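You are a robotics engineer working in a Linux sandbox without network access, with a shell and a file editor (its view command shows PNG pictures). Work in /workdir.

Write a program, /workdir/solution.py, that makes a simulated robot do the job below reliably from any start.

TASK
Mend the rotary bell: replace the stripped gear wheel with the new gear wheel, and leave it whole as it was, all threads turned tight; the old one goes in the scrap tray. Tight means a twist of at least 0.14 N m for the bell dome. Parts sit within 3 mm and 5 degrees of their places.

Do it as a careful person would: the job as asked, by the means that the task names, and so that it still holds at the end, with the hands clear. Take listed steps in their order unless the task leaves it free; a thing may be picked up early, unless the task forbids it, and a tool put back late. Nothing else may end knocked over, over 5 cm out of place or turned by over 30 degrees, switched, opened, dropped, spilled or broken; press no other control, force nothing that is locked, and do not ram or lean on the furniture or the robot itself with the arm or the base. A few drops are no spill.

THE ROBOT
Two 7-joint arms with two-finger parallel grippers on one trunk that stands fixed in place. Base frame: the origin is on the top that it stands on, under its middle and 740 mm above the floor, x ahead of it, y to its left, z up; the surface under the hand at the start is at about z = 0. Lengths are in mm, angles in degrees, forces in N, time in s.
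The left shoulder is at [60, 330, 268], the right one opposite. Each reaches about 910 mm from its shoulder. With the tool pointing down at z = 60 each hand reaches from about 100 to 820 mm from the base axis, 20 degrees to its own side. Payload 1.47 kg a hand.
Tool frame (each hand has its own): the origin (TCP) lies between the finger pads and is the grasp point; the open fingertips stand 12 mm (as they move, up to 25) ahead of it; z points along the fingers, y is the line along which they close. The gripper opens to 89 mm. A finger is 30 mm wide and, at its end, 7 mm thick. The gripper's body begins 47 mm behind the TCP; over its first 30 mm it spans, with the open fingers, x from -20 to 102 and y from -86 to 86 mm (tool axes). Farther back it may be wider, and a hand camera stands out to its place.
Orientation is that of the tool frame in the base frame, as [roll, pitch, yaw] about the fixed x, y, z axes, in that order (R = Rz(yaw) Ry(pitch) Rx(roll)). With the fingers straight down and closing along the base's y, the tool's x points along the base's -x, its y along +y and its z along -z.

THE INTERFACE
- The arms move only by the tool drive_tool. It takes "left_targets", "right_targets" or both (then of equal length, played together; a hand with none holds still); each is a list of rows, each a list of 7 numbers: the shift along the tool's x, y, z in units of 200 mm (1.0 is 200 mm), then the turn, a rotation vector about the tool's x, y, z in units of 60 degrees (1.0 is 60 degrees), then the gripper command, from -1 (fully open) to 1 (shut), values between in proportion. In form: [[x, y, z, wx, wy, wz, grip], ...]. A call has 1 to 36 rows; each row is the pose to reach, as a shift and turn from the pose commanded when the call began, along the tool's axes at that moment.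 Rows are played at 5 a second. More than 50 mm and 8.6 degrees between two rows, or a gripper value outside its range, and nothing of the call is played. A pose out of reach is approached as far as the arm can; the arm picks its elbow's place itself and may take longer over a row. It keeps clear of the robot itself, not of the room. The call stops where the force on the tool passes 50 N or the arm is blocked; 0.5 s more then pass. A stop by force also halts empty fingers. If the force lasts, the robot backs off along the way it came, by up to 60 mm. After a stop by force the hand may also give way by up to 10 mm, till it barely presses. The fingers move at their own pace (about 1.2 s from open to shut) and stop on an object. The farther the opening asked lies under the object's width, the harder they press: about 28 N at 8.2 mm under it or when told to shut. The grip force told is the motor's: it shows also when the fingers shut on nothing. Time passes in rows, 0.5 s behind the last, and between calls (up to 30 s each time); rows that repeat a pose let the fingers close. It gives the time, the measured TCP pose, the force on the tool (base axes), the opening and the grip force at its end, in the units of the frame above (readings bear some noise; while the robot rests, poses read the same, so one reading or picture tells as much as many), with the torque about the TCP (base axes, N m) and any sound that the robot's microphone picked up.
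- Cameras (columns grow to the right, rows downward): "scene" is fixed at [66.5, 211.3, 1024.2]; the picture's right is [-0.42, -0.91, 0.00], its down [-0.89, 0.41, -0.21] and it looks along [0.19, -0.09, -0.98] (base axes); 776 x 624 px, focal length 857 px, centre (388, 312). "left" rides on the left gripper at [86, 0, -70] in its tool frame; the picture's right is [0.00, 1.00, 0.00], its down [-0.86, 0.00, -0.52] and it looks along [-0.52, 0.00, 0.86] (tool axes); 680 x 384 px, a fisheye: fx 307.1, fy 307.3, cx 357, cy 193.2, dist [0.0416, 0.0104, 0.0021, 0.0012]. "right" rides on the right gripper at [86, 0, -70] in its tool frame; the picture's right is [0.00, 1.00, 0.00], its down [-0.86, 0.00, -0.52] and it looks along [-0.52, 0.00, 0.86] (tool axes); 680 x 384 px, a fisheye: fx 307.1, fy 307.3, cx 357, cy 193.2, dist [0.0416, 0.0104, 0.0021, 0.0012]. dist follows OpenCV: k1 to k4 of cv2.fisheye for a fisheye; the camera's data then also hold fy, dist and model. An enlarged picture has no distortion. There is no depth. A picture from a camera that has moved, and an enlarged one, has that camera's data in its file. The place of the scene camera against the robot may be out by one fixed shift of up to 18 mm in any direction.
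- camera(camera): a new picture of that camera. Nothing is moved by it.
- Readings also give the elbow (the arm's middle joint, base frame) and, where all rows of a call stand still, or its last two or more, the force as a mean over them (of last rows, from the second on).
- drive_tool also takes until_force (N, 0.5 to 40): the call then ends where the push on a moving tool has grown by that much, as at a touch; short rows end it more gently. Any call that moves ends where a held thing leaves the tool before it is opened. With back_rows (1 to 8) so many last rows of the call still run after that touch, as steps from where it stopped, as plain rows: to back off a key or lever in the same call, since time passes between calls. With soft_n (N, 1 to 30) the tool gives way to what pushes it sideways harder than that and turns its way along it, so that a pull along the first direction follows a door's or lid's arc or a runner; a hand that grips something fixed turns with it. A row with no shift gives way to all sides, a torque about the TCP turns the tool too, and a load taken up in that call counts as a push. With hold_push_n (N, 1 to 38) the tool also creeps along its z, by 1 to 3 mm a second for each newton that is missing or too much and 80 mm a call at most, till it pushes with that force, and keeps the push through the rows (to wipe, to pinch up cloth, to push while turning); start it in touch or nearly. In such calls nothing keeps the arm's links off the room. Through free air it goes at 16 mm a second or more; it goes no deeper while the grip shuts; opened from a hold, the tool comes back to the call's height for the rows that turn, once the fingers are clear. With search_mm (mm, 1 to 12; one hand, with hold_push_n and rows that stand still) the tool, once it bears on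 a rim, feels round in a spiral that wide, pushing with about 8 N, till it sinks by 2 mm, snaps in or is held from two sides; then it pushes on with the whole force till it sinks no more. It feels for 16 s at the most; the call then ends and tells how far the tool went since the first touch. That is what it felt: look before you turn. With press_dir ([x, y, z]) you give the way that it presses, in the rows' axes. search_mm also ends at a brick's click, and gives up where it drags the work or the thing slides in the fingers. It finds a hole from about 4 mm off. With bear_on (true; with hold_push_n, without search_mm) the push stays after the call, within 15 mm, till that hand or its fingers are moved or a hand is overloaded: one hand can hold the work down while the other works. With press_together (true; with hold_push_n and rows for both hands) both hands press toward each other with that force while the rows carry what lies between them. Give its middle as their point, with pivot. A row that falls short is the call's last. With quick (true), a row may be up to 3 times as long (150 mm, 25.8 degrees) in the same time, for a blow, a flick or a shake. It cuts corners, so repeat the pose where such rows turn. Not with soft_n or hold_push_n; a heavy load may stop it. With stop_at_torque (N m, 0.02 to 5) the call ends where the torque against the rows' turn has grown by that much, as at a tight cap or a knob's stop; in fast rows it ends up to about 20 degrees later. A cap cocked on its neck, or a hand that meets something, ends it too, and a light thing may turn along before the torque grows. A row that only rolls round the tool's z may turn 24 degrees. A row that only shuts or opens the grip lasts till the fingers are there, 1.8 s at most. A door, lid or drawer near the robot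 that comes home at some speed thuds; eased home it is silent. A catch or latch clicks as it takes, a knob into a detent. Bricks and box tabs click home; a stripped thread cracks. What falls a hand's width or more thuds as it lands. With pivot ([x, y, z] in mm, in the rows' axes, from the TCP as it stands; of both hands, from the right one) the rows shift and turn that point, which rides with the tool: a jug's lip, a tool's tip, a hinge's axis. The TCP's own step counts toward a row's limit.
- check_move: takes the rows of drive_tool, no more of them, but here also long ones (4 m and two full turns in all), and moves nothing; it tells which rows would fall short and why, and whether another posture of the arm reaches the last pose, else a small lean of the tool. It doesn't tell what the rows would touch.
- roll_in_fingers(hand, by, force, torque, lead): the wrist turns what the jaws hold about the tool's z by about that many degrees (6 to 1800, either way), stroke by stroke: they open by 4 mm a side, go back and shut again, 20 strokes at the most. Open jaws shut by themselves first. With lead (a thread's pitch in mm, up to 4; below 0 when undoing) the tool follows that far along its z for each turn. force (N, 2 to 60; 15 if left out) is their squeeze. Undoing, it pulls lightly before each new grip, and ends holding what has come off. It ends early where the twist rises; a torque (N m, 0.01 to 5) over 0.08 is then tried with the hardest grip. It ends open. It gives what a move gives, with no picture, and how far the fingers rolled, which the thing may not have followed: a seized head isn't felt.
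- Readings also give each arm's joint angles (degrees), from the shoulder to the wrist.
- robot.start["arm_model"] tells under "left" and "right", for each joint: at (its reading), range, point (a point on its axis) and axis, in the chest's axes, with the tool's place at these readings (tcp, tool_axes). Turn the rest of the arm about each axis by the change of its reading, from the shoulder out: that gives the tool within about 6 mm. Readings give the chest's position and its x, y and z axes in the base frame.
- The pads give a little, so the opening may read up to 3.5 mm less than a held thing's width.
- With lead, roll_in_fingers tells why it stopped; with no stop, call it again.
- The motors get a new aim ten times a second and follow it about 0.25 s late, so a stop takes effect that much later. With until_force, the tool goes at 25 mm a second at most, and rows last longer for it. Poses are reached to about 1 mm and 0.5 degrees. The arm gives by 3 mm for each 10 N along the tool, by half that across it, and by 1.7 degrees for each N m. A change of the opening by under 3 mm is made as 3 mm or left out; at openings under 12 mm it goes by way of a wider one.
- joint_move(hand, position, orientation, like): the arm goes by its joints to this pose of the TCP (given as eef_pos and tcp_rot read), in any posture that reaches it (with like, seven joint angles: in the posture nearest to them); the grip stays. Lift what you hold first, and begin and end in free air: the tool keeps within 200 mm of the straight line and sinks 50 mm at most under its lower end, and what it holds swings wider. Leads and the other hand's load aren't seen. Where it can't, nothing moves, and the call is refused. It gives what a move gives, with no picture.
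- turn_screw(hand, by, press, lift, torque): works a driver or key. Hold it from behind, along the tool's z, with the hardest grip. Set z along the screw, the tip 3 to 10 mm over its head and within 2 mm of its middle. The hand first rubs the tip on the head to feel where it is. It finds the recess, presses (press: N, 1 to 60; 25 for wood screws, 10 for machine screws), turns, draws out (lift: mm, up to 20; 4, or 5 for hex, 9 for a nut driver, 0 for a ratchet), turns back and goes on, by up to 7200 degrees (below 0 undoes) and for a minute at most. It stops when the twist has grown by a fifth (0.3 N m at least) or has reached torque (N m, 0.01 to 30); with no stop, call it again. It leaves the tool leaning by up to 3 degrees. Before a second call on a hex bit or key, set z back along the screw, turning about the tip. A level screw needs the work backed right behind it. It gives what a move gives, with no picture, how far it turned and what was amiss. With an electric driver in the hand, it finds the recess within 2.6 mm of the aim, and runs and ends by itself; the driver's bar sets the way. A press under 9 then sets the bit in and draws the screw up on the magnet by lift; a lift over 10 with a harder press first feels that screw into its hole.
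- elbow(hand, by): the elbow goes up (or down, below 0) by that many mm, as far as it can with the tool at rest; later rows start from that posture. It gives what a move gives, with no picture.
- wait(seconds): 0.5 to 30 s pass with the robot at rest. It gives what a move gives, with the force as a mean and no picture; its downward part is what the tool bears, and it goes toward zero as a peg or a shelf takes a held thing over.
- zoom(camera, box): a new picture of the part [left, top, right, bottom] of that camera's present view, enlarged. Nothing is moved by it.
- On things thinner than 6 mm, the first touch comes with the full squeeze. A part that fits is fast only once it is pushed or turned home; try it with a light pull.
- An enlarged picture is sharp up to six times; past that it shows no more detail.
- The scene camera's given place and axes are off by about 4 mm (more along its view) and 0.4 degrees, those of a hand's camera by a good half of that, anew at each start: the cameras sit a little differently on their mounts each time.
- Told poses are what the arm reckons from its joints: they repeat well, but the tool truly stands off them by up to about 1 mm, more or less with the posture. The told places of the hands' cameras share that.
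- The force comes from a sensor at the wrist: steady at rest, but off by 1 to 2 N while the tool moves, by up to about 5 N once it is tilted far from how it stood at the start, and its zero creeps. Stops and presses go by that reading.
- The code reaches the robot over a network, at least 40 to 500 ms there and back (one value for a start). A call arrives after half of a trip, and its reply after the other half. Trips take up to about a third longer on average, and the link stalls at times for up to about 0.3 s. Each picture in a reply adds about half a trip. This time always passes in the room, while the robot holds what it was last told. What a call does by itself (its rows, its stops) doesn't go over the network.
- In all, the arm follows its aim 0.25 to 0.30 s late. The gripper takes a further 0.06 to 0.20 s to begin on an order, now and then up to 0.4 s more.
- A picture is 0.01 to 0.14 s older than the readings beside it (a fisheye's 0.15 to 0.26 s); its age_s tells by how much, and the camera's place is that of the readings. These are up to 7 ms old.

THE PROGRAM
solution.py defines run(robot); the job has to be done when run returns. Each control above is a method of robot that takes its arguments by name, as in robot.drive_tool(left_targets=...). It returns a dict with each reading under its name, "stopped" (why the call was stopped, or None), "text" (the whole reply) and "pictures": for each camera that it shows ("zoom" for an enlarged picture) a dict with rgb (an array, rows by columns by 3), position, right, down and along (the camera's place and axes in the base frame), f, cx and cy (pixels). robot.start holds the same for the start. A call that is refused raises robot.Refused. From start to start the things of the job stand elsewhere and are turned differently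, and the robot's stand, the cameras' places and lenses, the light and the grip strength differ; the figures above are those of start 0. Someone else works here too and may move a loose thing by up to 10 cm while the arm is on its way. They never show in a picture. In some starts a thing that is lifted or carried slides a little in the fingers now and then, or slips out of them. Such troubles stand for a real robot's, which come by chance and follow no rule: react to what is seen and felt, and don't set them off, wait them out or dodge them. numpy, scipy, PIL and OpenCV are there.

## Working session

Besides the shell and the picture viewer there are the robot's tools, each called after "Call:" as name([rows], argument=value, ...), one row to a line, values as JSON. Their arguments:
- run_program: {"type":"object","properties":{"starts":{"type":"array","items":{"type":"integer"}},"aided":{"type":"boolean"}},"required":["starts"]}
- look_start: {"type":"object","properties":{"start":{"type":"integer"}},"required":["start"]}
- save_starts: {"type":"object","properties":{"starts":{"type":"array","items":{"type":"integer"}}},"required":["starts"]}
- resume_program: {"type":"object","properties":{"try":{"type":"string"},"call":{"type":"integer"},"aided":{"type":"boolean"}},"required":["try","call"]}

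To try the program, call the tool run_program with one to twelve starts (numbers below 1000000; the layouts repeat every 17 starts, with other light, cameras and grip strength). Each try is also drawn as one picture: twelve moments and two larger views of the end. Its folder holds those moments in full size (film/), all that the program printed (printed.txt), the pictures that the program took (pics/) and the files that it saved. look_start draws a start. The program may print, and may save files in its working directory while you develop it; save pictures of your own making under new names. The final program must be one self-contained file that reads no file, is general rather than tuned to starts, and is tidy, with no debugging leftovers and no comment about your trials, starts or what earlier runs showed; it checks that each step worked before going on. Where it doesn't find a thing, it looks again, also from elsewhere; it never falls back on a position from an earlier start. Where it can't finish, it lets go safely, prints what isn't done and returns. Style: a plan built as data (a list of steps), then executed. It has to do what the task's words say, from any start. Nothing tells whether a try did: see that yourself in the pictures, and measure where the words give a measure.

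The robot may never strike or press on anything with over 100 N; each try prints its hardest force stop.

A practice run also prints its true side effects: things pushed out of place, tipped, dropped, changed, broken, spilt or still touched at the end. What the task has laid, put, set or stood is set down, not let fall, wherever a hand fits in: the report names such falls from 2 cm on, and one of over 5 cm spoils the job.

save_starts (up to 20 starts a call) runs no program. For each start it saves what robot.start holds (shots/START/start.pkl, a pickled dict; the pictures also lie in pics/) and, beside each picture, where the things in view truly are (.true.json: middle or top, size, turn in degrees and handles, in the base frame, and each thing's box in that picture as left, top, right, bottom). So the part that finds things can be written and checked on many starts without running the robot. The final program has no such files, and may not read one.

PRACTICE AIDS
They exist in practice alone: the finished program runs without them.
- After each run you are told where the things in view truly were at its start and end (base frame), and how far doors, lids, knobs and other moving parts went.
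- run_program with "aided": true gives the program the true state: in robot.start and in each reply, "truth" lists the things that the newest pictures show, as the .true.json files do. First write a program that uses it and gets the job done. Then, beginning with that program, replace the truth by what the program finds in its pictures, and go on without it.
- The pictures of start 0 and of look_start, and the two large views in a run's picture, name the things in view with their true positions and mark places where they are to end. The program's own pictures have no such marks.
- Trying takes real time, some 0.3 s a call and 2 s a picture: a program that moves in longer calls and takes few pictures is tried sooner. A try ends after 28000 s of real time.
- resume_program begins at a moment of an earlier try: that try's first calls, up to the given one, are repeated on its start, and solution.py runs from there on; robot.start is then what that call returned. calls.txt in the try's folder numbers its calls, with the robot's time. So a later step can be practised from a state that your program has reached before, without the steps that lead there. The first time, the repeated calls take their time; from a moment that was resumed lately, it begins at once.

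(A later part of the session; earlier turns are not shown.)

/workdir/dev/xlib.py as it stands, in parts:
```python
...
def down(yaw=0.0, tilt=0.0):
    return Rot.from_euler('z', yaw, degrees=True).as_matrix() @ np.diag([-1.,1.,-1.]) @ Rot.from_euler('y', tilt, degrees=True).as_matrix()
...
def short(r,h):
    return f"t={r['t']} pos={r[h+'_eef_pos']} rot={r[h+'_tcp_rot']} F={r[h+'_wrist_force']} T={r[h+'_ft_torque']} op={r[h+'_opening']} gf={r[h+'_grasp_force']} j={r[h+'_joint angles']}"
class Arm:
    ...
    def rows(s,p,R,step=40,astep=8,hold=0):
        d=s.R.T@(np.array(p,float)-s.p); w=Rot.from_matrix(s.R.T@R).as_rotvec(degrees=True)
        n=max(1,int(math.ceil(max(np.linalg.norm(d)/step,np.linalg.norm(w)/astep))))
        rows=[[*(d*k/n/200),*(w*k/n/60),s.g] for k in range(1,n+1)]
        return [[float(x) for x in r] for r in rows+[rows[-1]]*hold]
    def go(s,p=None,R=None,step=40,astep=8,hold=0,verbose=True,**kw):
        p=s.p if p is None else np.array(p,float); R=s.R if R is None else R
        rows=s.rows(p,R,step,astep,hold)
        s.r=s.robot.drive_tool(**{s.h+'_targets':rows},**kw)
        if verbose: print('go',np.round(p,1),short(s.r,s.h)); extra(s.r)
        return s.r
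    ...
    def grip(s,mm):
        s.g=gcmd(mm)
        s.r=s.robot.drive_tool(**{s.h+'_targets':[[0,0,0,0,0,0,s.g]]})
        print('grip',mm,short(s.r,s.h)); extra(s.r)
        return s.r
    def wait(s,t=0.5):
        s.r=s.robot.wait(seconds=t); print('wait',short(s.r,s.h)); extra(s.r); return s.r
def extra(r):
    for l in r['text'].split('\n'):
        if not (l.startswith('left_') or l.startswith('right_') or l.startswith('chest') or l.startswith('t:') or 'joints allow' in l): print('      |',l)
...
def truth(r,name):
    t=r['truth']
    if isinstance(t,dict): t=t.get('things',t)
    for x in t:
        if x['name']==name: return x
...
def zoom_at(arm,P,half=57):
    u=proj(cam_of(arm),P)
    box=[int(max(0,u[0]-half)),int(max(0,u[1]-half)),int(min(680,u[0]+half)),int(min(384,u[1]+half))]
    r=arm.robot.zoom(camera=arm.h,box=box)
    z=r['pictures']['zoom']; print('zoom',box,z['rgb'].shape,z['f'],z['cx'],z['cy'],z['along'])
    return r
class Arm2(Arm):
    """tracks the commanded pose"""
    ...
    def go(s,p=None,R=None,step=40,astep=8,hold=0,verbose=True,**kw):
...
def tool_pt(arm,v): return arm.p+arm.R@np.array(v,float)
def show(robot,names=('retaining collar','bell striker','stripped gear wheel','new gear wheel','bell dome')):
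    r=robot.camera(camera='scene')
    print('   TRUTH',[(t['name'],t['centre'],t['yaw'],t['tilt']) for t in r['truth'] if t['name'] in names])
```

```bash
cd /workdir; grep -v '^zoom' runs/014_start1/printed.txt | sed 's/ j=.*//' | cut -c1-200 | head -32
```

```text
go [318.1 169.4 108. ] t=460.6 pos=[317.4, 169.4, 107.6] rot=[179.9, 0.0, -90.2] F=[-0.1, 0.0, 0.2] T=[-0.02, -0.03, 0.0] op=20.4 gf=0.2
grip 8.8 t=462.0 pos=[318.3, 168.9, 107.5] rot=[179.9, 0.0, -90.2] F=[-0.1, 0.0, 0.2] T=[-0.02, -0.02, -0.01] op=8.9 gf=0.0
   TRUTH [('retaining collar', [318.0, 170.0, 77.0], -112.0, 0)]
go [318.1 169.4 103. ] t=464.4 pos=[318.1, 169.0, 105.4] rot=[179.9, 0.0, -90.2] F=[-0.2, 0.0, 0.7] T=[-0.04, -0.02, 0.0] op=9.1 gf=0.5
      | stopped in row 5 (left hand): the force on the tool changed by as much as was asked; the commanded pose now lies on the row's line, as far along as the tool got
go [318.1 169.4 103.9] t=466.0 pos=[318.3, 168.9, 105.3] rot=[179.9, 0.0, -90.2] F=[-0.1, 0.1, 2.6] T=[-0.02, -0.01, -0.01] op=8.9 gf=0.2
go [318.  169.4 102.4] t=467.5 pos=[318.8, 168.9, 104.8] rot=[180.0, -0.1, -90.2] F=[-1.4, -0.1, 6.7] T=[-0.01, 0.04, 0.0] op=9.1 gf=1.1
go [317.7 169.4 100.9] t=469.1 pos=[318.8, 168.9, 104.6] rot=[179.9, -0.1, -90.2] F=[-2.3, 0.3, 8.9] T=[0.01, 0.07, -0.01] op=9.6 gf=1.8
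go [317.1 169.5  99.4] t=471.4 pos=[318.5, 168.7, 104.3] rot=[-179.7, -0.2, -90.2] F=[-2.3, -0.5, 11.0] T=[-0.03, 0.07, 0.0] op=10.3 gf=17.7
go [316.2 169.4  97.9] t=473.7 pos=[318.5, 168.5, 104.3] rot=[-179.6, 0.2, -90.2] F=[-1.1, 1.8, 13.1] T=[0.04, 0.02, -0.01] op=10.3 gf=18.0
go [315.5 169.8  96.4] t=475.4 pos=[318.5, 168.5, 104.2] rot=[-179.5, 0.1, -90.2] F=[-2.0, 1.6, 17.0] T=[0.05, 0.05, 0.0] op=10.3 gf=17.9
go [314.5 170.3  94.9] t=477.2 pos=[318.3, 168.5, 104.2] rot=[-179.3, 0.1, -90.1] F=[0.0, 2.7, 18.1] T=[0.08, 0.0, 0.0] op=10.3 gf=18.0
go [313.7 171.2  93.4] t=478.9 pos=[318.3, 169.0, 103.1] rot=[-179.3, 0.1, -90.2] F=[-2.9, 1.9, 21.0] T=[0.07, 0.0, 0.0] op=10.3 gf=18.2
      | heard: snap
   TRUTH [('retaining collar', [318.0, 170.0, 75.0], -113.0, 3)]
go [318.1 169.4 112. ] t=481.5 pos=[317.9, 169.4, 104.4] rot=[-179.8, -0.3, -90.2] F=[0.0, 0.2, 0.2] T=[-0.03, -0.02, 0.0] op=9.1 gf=0.0
      | stopped in row 5 (left hand): the held thing left the tool; the commanded pose is now the measured one
grip 30 t=482.9 pos=[318.0, 169.3, 104.3] rot=[-179.8, -0.3, -90.2] F=[-0.1, 0.2, 0.1] T=[-0.03, -0.03, -0.01] op=30.0 gf=0.1
go [318.1 169.4 135. ] t=483.9 pos=[319.4, 168.9, 134.5] rot=[-179.7, -0.3, -90.2] F=[-0.1, 0.1, 0.0] T=[-0.02, -0.02, -0.01] op=30.0 gf=0.0
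   TRUTH [('new gear wheel', [318.0, 156.0, 61.0], -35.0, 0), ('bell striker', [318.0, 170.0, 64.0], -87.0, 0), ('retaining collar', [318.0, 170.0, 75.0], -113.0, 0), ('bell dome', [257.0, 328.0, 14.0
```

```bash
cd /workdir; cat > dev/e13.py <<'E'
def run(robot):
    L=Arm2(robot,'left')
    B=np.array([318.1,169.4,0.]); Y=down(90)
    L.go(B+[0,0,115],down(180)); L.go(B+[0,0,115],down(270))
    L.go(B+[0,-0.5,98]); show(robot,('bell dome',)); zoom_at(L,tool_pt(L,[0,0,10]),100)
    L.go(B+[0,-0.5,80],step=1.5,until_force=3); show(robot,('bell dome',))
    L.go(L.cp-[0,0,1.0])
    for k in range(2):
        L.go(L.cp-[0,0,0.27],down(270-120*(k+1)),astep=15,stop_at_torque=0.1); show(robot,('bell dome',))
    z=L.cp.copy()
    L.go(z+[0,0,3],step=0.5,hold=2); show(robot,('bell dome',))
    L.go(z+[0,0,1],step=0.5,hold=2)
    for k in range(3):
        L.r=robot.roll_in_fingers(hand='left',by=1800,force=30,lead=0.8,torque=0.2); print(short(L.r,'left')); extra(L.r); show(robot,('bell dome',))
        if L.r['stopped']: break
    print(L.r['text'], L.r.keys())
E
cat dev/xlib.py dev/e13.py > solution.py
```

```text
(no output)
```

Call:
resume_program(try="013_start1", call=320, aided=true)

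```text
start 1: the program ran to its end; ended at 592 s after 17 calls; force stops 0; side effects: none; picture: runs/015_start1/film.png
truly, at the start (base frame, mm): new gear wheel middle [408.0, 33.0, 6.0], turned -35.0 degrees; bell dome middle [318.0, 170.0, 74.0], turned -90.0 degrees; bell scrap top [207.0, 149.0, 4.0], turned 43.0 degrees; thumb lever middle [296.0, 186.0, 56.0], turned to -0.0 degrees (shut 0.0, open 24.0); blue plug middle [387.0, -138.0, 6.0], turned 90.0 degrees; scrap tray middle [207.0, 149.0, 13.0], turned 43.0 degrees; blue lead middle [288.0, -170.0, 3.0]; bell parts board middle [388.0, 340.0, 10.0], turned -90.0 degrees; blue plug middle [387.0, -202.0, 6.0], turned 90.0 degrees; bell leaflet middle [605.0, 295.0, 133.0], turned -90.0 degrees; black plug middle [387.0, -248.0, 6.0], turned 90.0 degrees
truly, at the end (base frame, mm): new gear wheel middle [318.0, 156.0, 61.0], turned -35.0 degrees; bell striker middle [318.0, 170.0, 64.0], turned -87.0 degrees; retaining collar middle [318.0, 170.0, 75.0], turned -113.0 degrees; bell dome middle [318.0, 170.0, 74.0], turned -120.0 degrees; stripped gear wheel middle [207.0, 149.0, 10.0], turned -90.0 degrees; bell scrap top [207.0, 149.0, 4.0], turned 43.0 degrees; thumb lever middle [296.0, 186.0, 56.0], turned to -0.0 degrees (shut 0.0, open 24.0); scrap tray middle [207.0, 149.0, 13.0], turned 43.0 degrees; bell parts board middle [386.0, 340.0, 10.0], turned -90.0 degrees; bell leaflet middle [605.0, 295.0, 133.0], turned -90.0 degrees; blue plug middle [387.0, -138.0, 6.0], turned 90.0 degrees; black lead middle [288.0, -280.0, 3.0]; black plug middle [387.0, -312.0, 6.0], turned 90.0 degrees; white plug middle [387.0, -357.0, 6.0], turned 90.0 degrees; black plug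 middle [387.0, -248.0, 6.0], turned 90.0 degrees; blue lead middle [288.0, -170.0, 3.0]
truly, parts that move: thumb lever turns from 0 (shut) to 24 (open) degrees: -0 at the start, -0 to -0 on the way, -0 at the end
9, 85.3] rot=[179.8, 0.1, -29.6] F=[-2.2, 3.4, 4.2] T=[-0.04, 0.0, 0.01] op=57.1 gf=24.3 j=[38.5, -17.3, -7.4, 161.1, -3.3, 36.3, 4.5]
   TRUTH [('bell dome', [318.0, 170.0, 76.0], 115.0, 0)]
go [318.1 168.9  84.2] t=515.8 pos=[318.9, 169.9, 85.0] rot=[179.9, 0.0, -149.8] F=[0.9, 3.0, 2.2] T=[0.03, -0.02, 0.04] op=57.1 gf=24.3 j=[57.7, -18.9, -28.3, 160.6, -14.9, 37.2, -107.1]
   TRUTH [('bell dome', [318.0, 170.0, 76.0], -5.0, 0)]
go [318.1 168.9  87.2] t=518.5 pos=[318.9, 169.9, 85.1] rot=[179.9, 0.1, -149.8] F=[4.4, 0.6, -5.8] T=[0.02, -0.07, 0.02] op=57.1 gf=25.0 j=[57.7, -18.9, -28.3, 160.6, -14.9, 37.2, -107.1]
   TRUTH [('bell dome', [318.0, 170.0, 76.0], -5.0, 0)]
go [318.1 168.9  85.2] t=520.8 pos=[318.9, 169.9, 85.1] rot=[179.8, 0.1, -149.9] F=[2.3, 2.3, -0.2] T=[0.05, 0.0, 0.0] op=57.1 gf=24.2 j=[57.7, -18.9, -28.3, 160.6, -14.9, 37.2, -107.2]
t=591.8 pos=[319.0, 169.3, 83.9] rot=[179.5, -0.1, -31.0] F=[0.1, 0.2, 0.6] T=[-0.03, 0.01, -0.01] op=71.3 gf=0.0 j=[39.1, -16.9, -8.3, 161.1, -3.2, 35.6, 2.8]
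      | fingers rolled: 826.0
      | strokes: 7
      | stopped: the twist at the wrist rose to the torque asked for
   TRUTH [('bell dome', [318.0, 170.0, 74.0], -120.0, 0)]
t: 591.8
left_eef_pos: [319.0, 169.3, 83.9]
left_tcp_rot: [179.5, -0.1, -31.0]
left_wrist_force: [0.1, 0.2, 0.6]
left_mean force: [0.17, 0.19, 0.6]
left_ft_torque: [-0.03, 0.01, -0.01]
left_opening: 71.3
left_grasp_force: 0.0
left_joint angles: [39.1, -16.9, -8.3, 161.1, -3.2, 35.6, 2.8]
left_elbow: [37.2, 358.1, 563.1]
right_eef_pos: [300.3, -330.0, 330.1]
right_tcp_rot: [180.0, 0.1, -180.0]
right_wrist_force: [0.0, 0.7, -0.1]
right_mean force: [0.18, 0.71, -0.29]
right_ft_torque: [-0.09, -0.01, -0.01]
right_opening: 88.8
right_grasp_force: 0.2
right_joint angles: [29.1, -50.6, -17.4, 137.7, -13.4, 91.4, -162.5]
right_elbow: [-102.0, -438.0, 493.0]
chest position: [0.1, 0.0, 268.0]
chest axes: [[1.0, 0.0, 0.0], [0.0, 1.0, 0.0], [0.0, 0.0, 1.0]]
fingers rolled: 826.0
strokes: 7
stopped: the twist at the wrist rose to the torque asked for dict_keys(['stopped', 'text', 't', 'left_eef_pos', 'left_tcp_rot', 'left_wrist_force', 'left_mean force', 'left_ft_torque', 'left_opening', 'left_grasp_force', 'left_joint angles', 'left_elbow', 'right_eef_pos', 'right_tcp_rot', 'right_wrist_force', 'right_mean force', 'right_ft_torque', 'right_opening', 'right_grasp_force', 'right_joint angles', 'right_elbow', 'chest position', 'chest axes', 'fingers rolled', 'strokes', 'truth', 'pictures'])
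```

```bash
cd /workdir; grep -v '^zoom' runs/015_start1/printed.txt | cut -c1-400 | head -32; tail -5 runs/015_start1/calls.txt
```

```text
go [318.1 169.4 115. ] t=501.8 pos=[319.0, 169.9, 115.5] rot=[179.9, 0.0, 0.2] F=[0.1, 0.1, -0.2] T=[-0.02, 0.01, 0.0] op=57.1 gf=25.3 j=[37.6, -22.4, -6.3, 159.1, -3.4, 43.1, 34.4]
go [318.1 169.4 115. ] t=504.9 pos=[318.4, 169.9, 115.3] rot=[179.8, 0.2, 90.2] F=[-0.1, 0.3, -0.3] T=[-0.04, -0.02, 0.01] op=57.1 gf=24.4 j=[22.7, -22.9, 9.6, 159.4, 5.6, 43.0, 117.7]
go [318.1 168.9  98. ] t=505.9 pos=[318.0, 169.0, 97.7] rot=[179.9, 0.2, 90.0] F=[0.1, 0.0, -0.3] T=[-0.01, 0.0, 0.01] op=57.1 gf=25.4 j=[22.5, -19.9, 10.2, 160.5, 5.6, 39.0, 117.8]
   TRUTH [('bell dome', [318.0, 171.0, 89.0], -126.0, 0)]
go [318.1 168.9  80. ] t=509.3 pos=[318.1, 169.1, 85.7] rot=[179.8, 0.2, 90.0] F=[0.0, 0.3, 0.6] T=[-0.02, 0.01, 0.0] op=57.1 gf=24.7 j=[22.3, -17.6, 10.5, 161.2, 5.5, 35.9, 117.9]
      | stopped in row 10 (left hand): the force on the tool changed by as much as was asked; the commanded pose now lies on the row's line, as far along as the tool got
   TRUTH [('bell dome', [318.0, 170.0, 76.0], -125.0, 0)]
go [318.1 168.9  84.7] t=510.6 pos=[318.1, 169.2, 85.7] rot=[179.8, 0.2, 90.0] F=[-1.1, 0.9, 3.1] T=[-0.01, -0.02, -0.01] op=57.1 gf=24.9 j=[22.3, -17.6, 10.5, 161.2, 5.5, 35.9, 117.9]
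go [318.1 168.9  84.4] t=512.9 pos=[317.8, 169.9, 85.3] rot=[179.8, 0.1, -29.6] F=[-2.2, 3.4, 4.2] T=[-0.04, 0.0, 0.01] op=57.1 gf=24.3 j=[38.5, -17.3, -7.4, 161.1, -3.3, 36.3, 4.5]
   TRUTH [('bell dome', [318.0, 170.0, 76.0], 115.0, 0)]
go [318.1 168.9  84.2] t=515.8 pos=[318.9, 169.9, 85.0] rot=[179.9, 0.0, -149.8] F=[0.9, 3.0, 2.2] T=[0.03, -0.02, 0.04] op=57.1 gf=24.3 j=[57.7, -18.9, -28.3, 160.6, -14.9, 37.2, -107.1]
   TRUTH [('bell dome', [318.0, 170.0, 76.0], -5.0, 0)]
go [318.1 168.9  87.2] t=518.5 pos=[318.9, 169.9, 85.1] rot=[179.9, 0.1, -149.8] F=[4.4, 0.6, -5.8] T=[0.02, -0.07, 0.02] op=57.1 gf=25.0 j=[57.7, -18.9, -28.3, 160.6, -14.9, 37.2, -107.1]
   TRUTH [('bell dome', [318.0, 170.0, 76.0], -5.0, 0)]
go [318.1 168.9  85.2] t=520.8 pos=[318.9, 169.9, 85.1] rot=[179.8, 0.1, -149.9] F=[2.3, 2.3, -0.2] T=[0.05, 0.0, 0.0] op=57.1 gf=24.2 j=[57.7, -18.9, -28.3, 160.6, -14.9, 37.2, -107.2]
t=591.8 pos=[319.0, 169.3, 83.9] rot=[179.5, -0.1, -31.0] F=[0.1, 0.2, 0.6] T=[-0.03, 0.01, -0.01] op=71.3 gf=0.0 j=[39.1, -16.9, -8.3, 161.1, -3.2, 35.6, 2.8]
      | fingers rolled: 826.0
      | strokes: 7
      | stopped: the twist at the wrist rose to the torque asked for
   TRUTH [('bell dome', [318.0, 170.0, 74.0], -120.0, 0)]
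t: 591.8
left_eef_pos: [319.0, 169.3, 83.9]
left_tcp_rot: [179.5, -0.1, -31.0]
left_wrist_force: [0.1, 0.2, 0.6]
left_mean force: [0.17, 0.19, 0.6]
left_ft_torque: [-0.03, 0.01, -0.01]
left_opening: 71.3
left_grasp_force: 0.0
left_joint angles: [39.1, -16.9, -8.3, 161.1, -3.2, 35.6, 2.8]
left_elbow: [37.2, 358.1, 563.1]
right_eef_pos: [300.3, -330.0, 330.1]
right_tcp_rot: [180.0, 0.1, -180.0]
333 518.5 s drive_tool
334 518.7 s camera
335 520.8 s drive_tool
336 591.8 s roll_in_fingers
337 592.0 s camera
```

```bash
cd /workdir; cat > dev/e14.py <<'E'
def run(robot):
    L=Arm2(robot,'left')
    B=np.array([318.3,169.4,0.]); y0=160
    L.go(B+[0,0,83.5],down(y0)); 
    for k in range(4): L.wait()
    L.grip(48)
    for k in range(3): L.wait()
    for a in list(np.arange(1,10,1))+list(range(10,120,4)):
        L.go(None,down(y0-a),hold=2,verbose=False); r=robot.camera(camera='scene')
        print(a,L.r['left_tcp_rot'][2],L.r['left_ft_torque'],r['left_ft_torque'],L.r['left_wrist_force'],truth(r,'bell dome')['yaw']); extra(L.r)
        if 'heard' in L.r['text']: break
E
cat dev/xlib.py dev/e14.py > solution.py
```

```text
(no output)
```

Call:
resume_program(try="015_start1", call=336, aided=true)

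```text
start 1: the program crashed; ended at 605 s after 11 calls; force stops 0; side effects: bell dome is still touched; picture: runs/016_start1/film.png
truly, at the start (base frame, mm): new gear wheel middle [408.0, 33.0, 6.0], turned -35.0 degrees; bell dome middle [318.0, 170.0, 74.0], turned -90.0 degrees; bell scrap top [207.0, 149.0, 4.0], turned 43.0 degrees; thumb lever middle [296.0, 186.0, 56.0], turned to -0.0 degrees (shut 0.0, open 24.0); blue plug middle [387.0, -138.0, 6.0], turned 90.0 degrees; scrap tray middle [207.0, 149.0, 13.0], turned 43.0 degrees; blue lead middle [288.0, -170.0, 3.0]; bell parts board middle [388.0, 340.0, 10.0], turned -90.0 degrees; blue plug middle [387.0, -202.0, 6.0], turned 90.0 degrees; bell leaflet middle [605.0, 295.0, 133.0], turned -90.0 degrees; black plug middle [387.0, -248.0, 6.0], turned 90.0 degrees
truly, at the end (base frame, mm): new gear wheel middle [318.0, 156.0, 61.0], turned -35.0 degrees; bell striker middle [318.0, 170.0, 64.0], turned -87.0 degrees; bell dome middle [318.0, 170.0, 74.0], turned -120.0 degrees; stripped gear wheel middle [207.0, 149.0, 10.0], turned -90.0 degrees; bell scrap top [207.0, 149.0, 4.0], turned 43.0 degrees; thumb lever middle [296.0, 186.0, 56.0], turned to -0.0 degrees (shut 0.0, open 24.0); scrap tray middle [207.0, 149.0, 13.0], turned 43.0 degrees; bell parts board middle [386.0, 340.0, 10.0], turned -90.0 degrees; bell leaflet middle [605.0, 295.0, 133.0], turned -90.0 degrees; blue plug middle [387.0, -138.0, 6.0], turned 90.0 degrees; black lead middle [288.0, -280.0, 3.0]; black plug middle [387.0, -312.0, 6.0], turned 90.0 degrees; white plug middle [387.0, -357.0, 6.0], turned 90.0 degrees; black plug middle [387.0, -248.0, 6.0], turned 90.0 degrees; blue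 lead middle [288.0, -170.0, 3.0]; blue plug middle [387.0, -202.0, 6.0], turned 90.0 degrees
truly, parts that move: thumb lever turns from 0 (shut) to 24 (open) degrees: -0 at the start, -0 to -0 on the way, -0 at the end
go [318.3 169.4  83.5] t=593.0 pos=[318.7, 169.1, 83.5] rot=[-180.0, 0.0, -19.9] F=[0.0, 0.2, 0.5] T=[-0.03, 0.0, 0.0] op=71.3 gf=0.1 j=[37.1, -16.7, -5.7, 161.1, -2.9, 35.5, 14.1]
wait t=594.2 pos=[318.9, 169.5, 83.3] rot=[-180.0, 0.0, -19.9] F=[-0.1, 0.1, 0.5] T=[-0.02, -0.01, 0.0] op=71.3 gf=0.1 j=[37.1, -16.7, -5.8, 161.1, -2.9, 35.5, 14.0]
wait t=595.4 pos=[318.8, 169.5, 83.3] rot=[-180.0, 0.0, -19.9] F=[-0.1, 0.1, 0.4] T=[-0.02, -0.02, 0.0] op=71.3 gf=0.0 j=[37.1, -16.7, -5.8, 161.1, -2.9, 35.5, 14.0]
wait t=596.6 pos=[318.9, 169.5, 83.3] rot=[-180.0, 0.0, -19.9] F=[0.0, 0.3, 0.4] T=[-0.04, -0.01, 0.0] op=71.3 gf=0.1 j=[37.1, -16.7, -5.8, 161.1, -2.9, 35.5, 14.0]
wait t=597.9 pos=[318.9, 169.5, 83.3] rot=[-180.0, 0.0, -19.9] F=[0.0, 0.2, 0.5] T=[-0.03, 0.0, 0.0] op=71.3 gf=0.1 j=[37.1, -16.7, -5.8, 161.1, -2.9, 35.5, 14.0]
grip 48 t=599.4 pos=[318.9, 169.5, 83.4] rot=[-180.0, 0.0, -19.9] F=[-0.1, 0.1, 0.7] T=[-0.03, -0.01, 0.01] op=57.1 gf=22.9 j=[37.1, -16.7, -5.8, 161.1, -2.9, 35.5, 14.0]
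wait t=600.6 pos=[318.9, 169.5, 83.4] rot=[-180.0, 0.0, -19.8] F=[-0.1, 0.0, 0.7] T=[-0.02, -0.01, 0.04] op=57.1 gf=23.0 j=[37.1, -16.7, -5.8, 161.1, -2.9, 35.5, 14.0]
wait t=601.8 pos=[318.9, 169.5, 83.4] rot=[-180.0, 0.0, -19.8] F=[-0.2, 0.0, 0.7] T=[-0.02, -0.01, 0.07] op=57.1 gf=23.2 j=[37.1, -16.7, -5.8, 161.1, -2.9, 35.5, 14.1]
wait t=603.0 pos=[318.9, 169.5, 83.4] rot=[-180.0, 0.0, -19.8] F=[-0.2, 0.0, 0.7] T=[-0.02, -0.02, 0.07] op=57.1 gf=22.6 j=[37.1, -16.7, -5.8, 161.1, -2.9, 35.5, 14.1]
Traceback (most recent call last):
  File "solution.py", line 100, in run
    print(a,L.r['left_tcp_rot'][2],L.r['left_ft_torque'],r['left_ft_torque'],L.r['left_wrist_force'],truth(r,'bell dome')['yaw']); extra(L.r)
                                                         ~^^^^^^^^^^^^^^^^^^
KeyError: 'left_ft_torque'
```

```bash
cd /workdir; grep -v '^zoom' runs/016_start1/printed.txt | sed 's/ j=.*//' | cut -c1-200 | head -52
```

```text
go [318.3 169.4  83.5] t=593.0 pos=[318.7, 169.1, 83.5] rot=[-180.0, 0.0, -19.9] F=[0.0, 0.2, 0.5] T=[-0.03, 0.0, 0.0] op=71.3 gf=0.1
wait t=594.2 pos=[318.9, 169.5, 83.3] rot=[-180.0, 0.0, -19.9] F=[-0.1, 0.1, 0.5] T=[-0.02, -0.01, 0.0] op=71.3 gf=0.1
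wait t=595.4 pos=[318.8, 169.5, 83.3] rot=[-180.0, 0.0, -19.9] F=[-0.1, 0.1, 0.4] T=[-0.02, -0.02, 0.0] op=71.3 gf=0.0
wait t=596.6 pos=[318.9, 169.5, 83.3] rot=[-180.0, 0.0, -19.9] F=[0.0, 0.3, 0.4] T=[-0.04, -0.01, 0.0] op=71.3 gf=0.1
wait t=597.9 pos=[318.9, 169.5, 83.3] rot=[-180.0, 0.0, -19.9] F=[0.0, 0.2, 0.5] T=[-0.03, 0.0, 0.0] op=71.3 gf=0.1
grip 48 t=599.4 pos=[318.9, 169.5, 83.4] rot=[-180.0, 0.0, -19.9] F=[-0.1, 0.1, 0.7] T=[-0.03, -0.01, 0.01] op=57.1 gf=22.9
wait t=600.6 pos=[318.9, 169.5, 83.4] rot=[-180.0, 0.0, -19.8] F=[-0.1, 0.0, 0.7] T=[-0.02, -0.01, 0.04] op=57.1 gf=23.0
wait t=601.8 pos=[318.9, 169.5, 83.4] rot=[-180.0, 0.0, -19.8] F=[-0.2, 0.0, 0.7] T=[-0.02, -0.01, 0.07] op=57.1 gf=23.2
wait t=603.0 pos=[318.9, 169.5, 83.4] rot=[-180.0, 0.0, -19.8] F=[-0.2, 0.0, 0.7] T=[-0.02, -0.02, 0.07] op=57.1 gf=22.6
Traceback (most recent call last):
  File "solution.py", line 100, in run
    print(a,L.r['left_tcp_rot'][2],L.r['left_ft_torque'],r['left_ft_torque'],L.r['left_wrist_force'],truth(r,'bell dome')['yaw']); extra(L.r)
                                                         ~^^^^^^^^^^^^^^^^^^
KeyError: 'left_ft_torque'
```

```bash
cd /workdir; sed -i "s/,r\['left_ft_torque'\],L.r\['left_wrist/,L.r['left_wrist/; s/for k in range(4): L.wait()/pass/; s/for k in range(3): L.wait()/L.wait()/" dev/e14.py; cat dev/xlib.py dev/e14.py > solution.py
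```

```text
(no output)
```

Call:
resume_program(try="015_start1", call=336, aided=true)

```text
start 1: the program ran to its end; ended at 660 s after 77 calls; force stops 0; side effects: bell dome is still touched; picture: runs/017_start1/film.png
truly, at the start (base frame, mm): new gear wheel middle [408.0, 33.0, 6.0], turned -35.0 degrees; bell dome middle [318.0, 170.0, 74.0], turned -90.0 degrees; bell scrap top [207.0, 149.0, 4.0], turned 43.0 degrees; thumb lever middle [296.0, 186.0, 56.0], turned to -0.0 degrees (shut 0.0, open 24.0); blue plug middle [387.0, -138.0, 6.0], turned 90.0 degrees; scrap tray middle [207.0, 149.0, 13.0], turned 43.0 degrees; blue lead middle [288.0, -170.0, 3.0]; bell parts board middle [388.0, 340.0, 10.0], turned -90.0 degrees; blue plug middle [387.0, -202.0, 6.0], turned 90.0 degrees; bell leaflet middle [605.0, 295.0, 133.0], turned -90.0 degrees; black plug middle [387.0, -248.0, 6.0], turned 90.0 degrees
truly, at the end (base frame, mm): bell dome middle [318.0, 170.0, 74.0], turned -126.0 degrees; stripped gear wheel middle [207.0, 149.0, 10.0], turned -90.0 degrees; bell scrap top [207.0, 149.0, 4.0], turned 43.0 degrees; thumb lever middle [296.0, 186.0, 56.0], turned to -0.0 degrees (shut 0.0, open 24.0); scrap tray middle [207.0, 149.0, 13.0], turned 43.0 degrees; bell parts board middle [386.0, 340.0, 10.0], turned -90.0 degrees; bell leaflet middle [605.0, 295.0, 133.0], turned -90.0 degrees; blue plug middle [387.0, -138.0, 6.0], turned 90.0 degrees; black lead middle [288.0, -280.0, 3.0]; black plug middle [387.0, -312.0, 6.0], turned 90.0 degrees; white plug middle [387.0, -357.0, 6.0], turned 90.0 degrees; black plug middle [387.0, -248.0, 6.0], turned 90.0 degrees; blue lead middle [288.0, -170.0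, 3.0]; blue plug middle [387.0, -202.0, 6.0], turned 90.0 degrees
truly, parts that move: thumb lever turns from 0 (shut) to 24 (open) degrees: -0 at the start, -0 to -0 on the way, -0 at the end
go [318.3 169.4  83.5] t=593.0 pos=[318.7, 169.1, 83.5] rot=[-180.0, 0.0, -19.9] F=[0.0, 0.2, 0.5] T=[-0.03, 0.0, 0.0] op=71.3 gf=0.1 j=[37.1, -16.7, -5.7, 161.1, -2.9, 35.5, 14.1]
grip 48 t=594.5 pos=[318.8, 169.5, 83.3] rot=[-180.0, 0.0, -19.8] F=[-0.3, 0.1, 0.8] T=[-0.02, -0.01, 0.01] op=57.1 gf=22.8 j=[37.1, -16.7, -5.8, 161.1, -2.8, 35.5, 14.0]
wait t=595.8 pos=[318.8, 169.5, 83.3] rot=[-180.0, 0.0, -19.8] F=[-0.3, 0.1, 0.7] T=[-0.02, 0.0, 0.04] op=57.1 gf=23.1 j=[37.1, -16.7, -5.8, 161.1, -2.8, 35.5, 14.1]
1 -20.3 [-0.04, -0.01, 0.24] [-0.3, -0.1, 0.6] -120.0
2 -21.6 [-0.06, 0.0, 0.18] [-0.3, 0.1, 0.5] -122.0
3 -22.5 [-0.03, 0.0, 0.23] [-0.3, -0.1, 0.4] -122.0
4 -23.4 [-0.04, 0.03, 0.22] [-0.1, 0.0, 0.3] -123.0
5 -24.5 [-0.01, -0.02, 0.25] [-0.3, -0.2, 0.5] -124.0
6 -25.4 [0.0, -0.01, 0.23] [-0.3, -0.1, 0.4] -125.0
7 -26.0 [-0.01, -0.01, 0.49] [-0.5, -0.5, 0.4] -126.0
8 -27.0 [-0.01, -0.01, 0.59] [0.3, -0.7, 0.3] -126.0
9 -27.7 [0.02, 0.0, 0.61] [-0.1, -0.6, 0.3] -126.0
10 -28.6 [0.01, 0.03, 0.62] [0.0, -0.8, 0.1] -126.0
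14 -33.0 [-0.04, 0.0, 0.48] [-0.2, -0.6, 0.7] -126.0
18 -37.2 [-0.02, 0.01, 0.37] [-0.1, 0.0, 0.4] -126.0
22 -41.4 [-0.01, 0.03, 0.24] [0.1, 0.4, 0.7] -126.0
26 -45.6 [-0.01, -0.01, 0.11] [-0.1, -0.1, 0.4] -126.0
30 -48.8 [-0.05, -0.02, 0.63] [0.3, -2.7, 0.4] -126.0
34 -53.2 [0.0, 0.01, 0.48] [-0.7, 1.3, 0.8] -126.0
38 -57.0 [0.0, -0.02, 0.44] [-0.4, -0.8, 0.3] -126.0
42 -61.1 [-0.02, 0.0, 0.31] [-0.5, 0.2, 0.4] -126.0
46 -65.7 [-0.03, 0.01, 0.11] [0.4, -0.1, 0.3] -126.0
50 -69.1 [0.0, 0.0, 0.5] [-0.3, 0.0, 0.3] -126.0
54 -72.6 [-0.01, -0.01, 0.58] [-0.4, 0.4, 0.2] -126.0
58 -77.0 [0.01, 0.04, 0.42] [-1.7, 1.1, 0.3] -126.0
62 -81.3 [-0.05, 0.02, 0.37] [-0.9, -0.8, 0.7] -126.0
66 -85.3 [-0.06, -0.01, 0.22] [1.3, -1.5, 2.2] -126.0
70 -89.6 [0.01, 0.0, 0.12] [0.8, 0.2, 1.0] -126.0
74 -92.7 [0.03, -0.01, 0.58] [0.2, 2.2, 1.0] -126.0
78 -96.9 [-0.05, -0.03, 0.56] [-1.4, -2.3, 0.1] -126.0
82 -101.0 [0.0, 0.03, 0.45] [-0.2, -0.2, 0.4] -126.0
86 -105.0 [-0.01, 0.0, 0.34] [-0.2, 0.0, 0.5] -126.0
90 -109.6 [-0.01, 0.02, 0.16] [0.0, 0.3, 0.5] -126.0
94 -113.5 [-0.02, 0.01, 0.12] [0.1, 0.3, 0.5] -126.0
98 -116.4 [0.01, 0.07, 0.67] [1.6, 2.8, 0.6] -126.0
102 -120.7 [0.0, 0.01, 0.51] [1.2, -0.5, 0.1] -126.0
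106 -125.0 [0.01, 0.0, 0.42] [0.5, -0.2, 0.1] -126.0
110 -129.1 [0.0, 0.0, 0.3] [0.3, 0.1, 0.3] -126.0
114 -133.6 [-0.03, -0.02, 0.11] [-0.8, -0.5, 0.5] -126.0
118 -136.8 [-0.02, 0.04, 0.52] [0.3, 0.4, 0.4] -126.0
```

```bash
cd /workdir; grep -v '^zoom' runs/017_start1/printed.txt | sed 's/ j=.*//' | cut -c1-200 | head -16
```

```text
go [318.3 169.4  83.5] t=593.0 pos=[318.7, 169.1, 83.5] rot=[-180.0, 0.0, -19.9] F=[0.0, 0.2, 0.5] T=[-0.03, 0.0, 0.0] op=71.3 gf=0.1
grip 48 t=594.5 pos=[318.8, 169.5, 83.3] rot=[-180.0, 0.0, -19.8] F=[-0.3, 0.1, 0.8] T=[-0.02, -0.01, 0.01] op=57.1 gf=22.8
wait t=595.8 pos=[318.8, 169.5, 83.3] rot=[-180.0, 0.0, -19.8] F=[-0.3, 0.1, 0.7] T=[-0.02, 0.0, 0.04] op=57.1 gf=23.1
1 -20.3 [-0.04, -0.01, 0.24] [-0.3, -0.1, 0.6] -120.0
2 -21.6 [-0.06, 0.0, 0.18] [-0.3, 0.1, 0.5] -122.0
3 -22.5 [-0.03, 0.0, 0.23] [-0.3, -0.1, 0.4] -122.0
4 -23.4 [-0.04, 0.03, 0.22] [-0.1, 0.0, 0.3] -123.0
5 -24.5 [-0.01, -0.02, 0.25] [-0.3, -0.2, 0.5] -124.0
6 -25.4 [0.0, -0.01, 0.23] [-0.3, -0.1, 0.4] -125.0
7 -26.0 [-0.01, -0.01, 0.49] [-0.5, -0.5, 0.4] -126.0
8 -27.0 [-0.01, -0.01, 0.59] [0.3, -0.7, 0.3] -126.0
9 -27.7 [0.02, 0.0, 0.61] [-0.1, -0.6, 0.3] -126.0
10 -28.6 [0.01, 0.03, 0.62] [0.0, -0.8, 0.1] -126.0
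14 -33.0 [-0.04, 0.0, 0.48] [-0.2, -0.6, 0.7] -126.0
18 -37.2 [-0.02, 0.01, 0.37] [-0.1, 0.0, 0.4] -126.0
22 -41.4 [-0.01, 0.03, 0.24] [0.1, 0.4, 0.7] -126.0
```

```bash
cd /workdir; cat > dev/e15.py <<'E'
import json
def run(robot):
    L=Arm2(robot,'left'); Rr=Arm2(robot,'right')
    print(short(L.r,'left')); print(short(L.r,'right'))
    Rr.go([Rr.p[0],Rr.p[1],340]); Rr.go([260,-500,340])
    psi=360 if L.r['left_joint angles'][6]>0 else 0
    L.r=Rr.r
    T={}
    def pic():
        r=robot.camera(camera='left')
        for t in r['truth']: T[t['name']]=t
    L.go([330,330,320],hold=1,verbose=False)
    if psi==360: L.go(None,down(225),astep=20,verbose=False)
    L.go(None,down(90),astep=20,verbose=False)
    for p in ([290,330,320],[290,130,320],[290,-70,320]):
        L.go(p,hold=1); pic()
    r=robot.camera(camera='scene')
    for t in r['truth']: T[t['name']]=t
    json.dump(T,open('truth.json','w'))
    B=np.array(T['bell dome']['centre']); 
    L.go([B[0],B[1],200],verbose=False)
    for y in (90,180,270):
        L.go([B[0],B[1],150],down(y),astep=20,hold=1); zoom_at(L,B,90)
    L.go(None,down(180),astep=20,verbose=False); L.go(None,down(90),astep=20,verbose=False)
    for n in ('bell parts board','scrap tray','new gear wheel'):
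        P=np.array(T[n]['centre']); L.go([P[0],P[1],150],hold=1); pic(); zoom_at(L,P,57 if 'gear' in n else 130)
        if n=='bell parts board': continue
        out=[]
        for y in range(0,360,30):
            R=down(y); w=np.array([0,0,-(y-90)/60]); d=L.cR.T@(np.array([P[0],P[1],28])-L.cp)/200
            c=robot.check_move(left_targets=[[0,0,0,*map(float,w),L.g],[*map(float,d),*map(float,w),L.g]])
            if y==0: print(c)
            out.append((y,c['text'][:60]))
        print(n,P,out)
E
cat dev/xlib.py dev/e15.py | sed 's/np.linalg.norm(w)\/astep/np.linalg.norm(w)\/(astep if np.linalg.norm(d)<1e-6 and np.linalg.norm(w[:2])<1e-6 else min(astep,8))/' > solution.py
```

```text
(no output)
```

Call:
run_program(starts=[3], aided=true)

```text
start 3: the program ran to its end; ended at 31 s after 53 calls; force stops 0; side effects: none; picture: runs/018_start3/film.png
truly, at the start (base frame, mm): new gear wheel middle [103.0, -21.0, 6.0], turned 50.0 degrees; bell dome middle [268.0, 70.0, 74.0], turned -90.0 degrees; bell scrap top [328.0, -100.0, 4.0], turned -90.0 degrees; scrap tray middle [328.0, -100.0, 13.0], turned -90.0 degrees; blue plug middle [337.0, -238.0, 6.0], turned 90.0 degrees; thumb lever middle [246.0, 86.0, 56.0], turned to -0.0 degrees (shut 0.0, open 24.0); blue plug middle [337.0, -302.0, 6.0], turned 90.0 degrees; bell leaflet middle [551.0, 98.0, 133.0], turned -88.0 degrees; bell parts board middle [338.0, 240.0, 10.0], turned -90.0 degrees; blue lead middle [238.0, -270.0, 3.0]; black plug middle [337.0, -348.0, 6.0], turned 90.0 degrees; black plug middle [337.0, -412.0, 6.0], turned 90.0 degrees; black lead middle [238.0, -380.0, 3.0]; white plug middle [337.0, -457.0, 6.0], turned 90.0 degrees
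truly, at the end (base frame, mm): new gear wheel middle [103.0, -21.0, 6.0], turned 50.0 degrees; bell dome middle [268.0, 70.0, 74.0], turned -90.0 degrees; bell scrap top [328.0, -100.0, 4.0], turned -90.0 degrees; thumb lever middle [246.0, 86.0, 56.0], turned to -0.0 degrees (shut 0.0, open 24.0); scrap tray middle [328.0, -100.0, 13.0], turned -90.0 degrees; blue lead middle [238.0, -270.0, 3.0]; white plug middle [337.0, -457.0, 6.0], turned 90.0 degrees; blue plug middle [337.0, -238.0, 6.0], turned 90.0 degrees; black plug middle [337.0, -412.0, 6.0], turned 90.0 degrees; black lead middle [238.0, -380.0, 3.0]; black plug middle [337.0, -348.0, 6.0], turned 90.0 degrees; bell parts board middle [338.0, 240.0, 10.0], turned -90.0 degrees; blue plug middle [337.0, -302.0, 6.0], turned 90.0 degrees
truly, parts that move: thumb lever turns from 0 (shut) to 24 (open) degrees: -0 at the start, -0 to -0 on the way, -0 at the end
': [{'name': 'new gear wheel', 'centre': [103.0, -21.0, 6.0], 'size': [20.0, 20.0, 11.0], 'yaw': 50.0, 'tilt': 0, 'foot_top_z': [0.0, 11.0]}, {'name': 'bell dome', 'centre': [268.0, 70.0, 74.0], 'size': [58.0, 58.0, 28.0], 'yaw': -90.0, 'tilt': 0, 'foot_top_z': [60.0, 88.0]}, {'name': 'bell scrap', 'top': [328.0, -100.0, 4.0], 'size': [104.0, 74.0], 'yaw': -90.0}, {'name': 'thumb lever', 'centre': [246.0, 86.0, 56.0], 'moves': 'turns', 'axis': [0.0, 0.0, -1.0], 'pivot': [258.0, 79.0, 56.0], 'now': -0.0, 'shut_open': [0.0, 24.0]}, {'name': 'scrap tray', 'centre': [328.0, -100.0, 13.0], 'size': [110.0, 80.0, 26.0], 'yaw': -90.0, 'tilt': 0, 'foot_top_z': [0.0, 26.0]}, {'name': 'blue lead', 'centre': [238.0, -270.0, 3.0], 'corners': [[183.0, -245.0, 2.0], [183.0, -295.0, 2.0], [316.0, -302.0, 6.0], [316.0, -238.0, 6.0]], 'top_z': 6.0}, {'name': 'white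 plug', 'centre': [337.0, -457.0, 6.0], 'size': [12.0, 12.0, 46.0], 'yaw': 90.0, 'tilt': 90, 'foot_top_z': [-1.0, 13.0]}, {'name': 'blue plug', 'centre': [337.0, -238.0, 6.0], 'size': [12.0, 12.0, 46.0], 'yaw': 90.0, 'tilt': 90, 'foot_top_z': [0.0, 12.0]}, {'name': 'black plug', 'centre': [337.0, -412.0, 6.0], 'size': [12.0, 12.0, 46.0], 'yaw': 90.0, 'tilt': 90, 'foot_top_z': [0.0, 12.0]}, {'name': 'black lead', 'centre': [238.0, -380.0, 3.0], 'corners': [[179.0, -362.0, 2.0], [180.0, -402.0, 2.0], [316.0, -412.0, 6.0], [316.0, -348.0, 6.0]], 'top_z': 6.0}, {'name': 'black plug', 'centre': [337.0, -348.0, 6.0], 'size': [12.0, 12.0, 46.0], 'yaw': 90.0, 'tilt': 90, 'foot_top_z': [0.0, 12.0]}, {'name': 'bell parts board', 'centre': [338.0, 240.0, 10.0], 'size': [140.0, 60.0, 20.0], 'yaw': -90.0, 'tilt': 0, 'foot_top_z': [0.0, 20.0]}, {'name': 'blue plug', 'centre': [337.0, -302.0, 6.0], 'size': [12.0, 12.0, 46.0], 'yaw': 90.0, 'tilt': 90, 'foot_top_z': [0.0, 12.0]}], 'pictures': {}}
new gear wheel [103. -21.   6.] [(0, 'left hand would fall short: row 2 (row 2: the arm would meet'), (30, 'every row is in reach'), (60, 'left hand would fall short: row 2 (row 2: the arm would meet'), (90, 'left hand would fall short: row 2 (row 2: the arm would meet'), (120, 'every row is in reach'), (150, 'every row is in reach'), (180, 'every row is in reach'), (210, 'every row is in reach'), (240, 'left hand would fall short: row 2 (row 2: the arm would meet'), (270, 'left hand would fall short: row 2 (row 2: the arm would meet'), (300, 'every row is in reach'), (330, 'left hand would fall short: row 2 (row 2: joint 2, 7 at its ')]
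```

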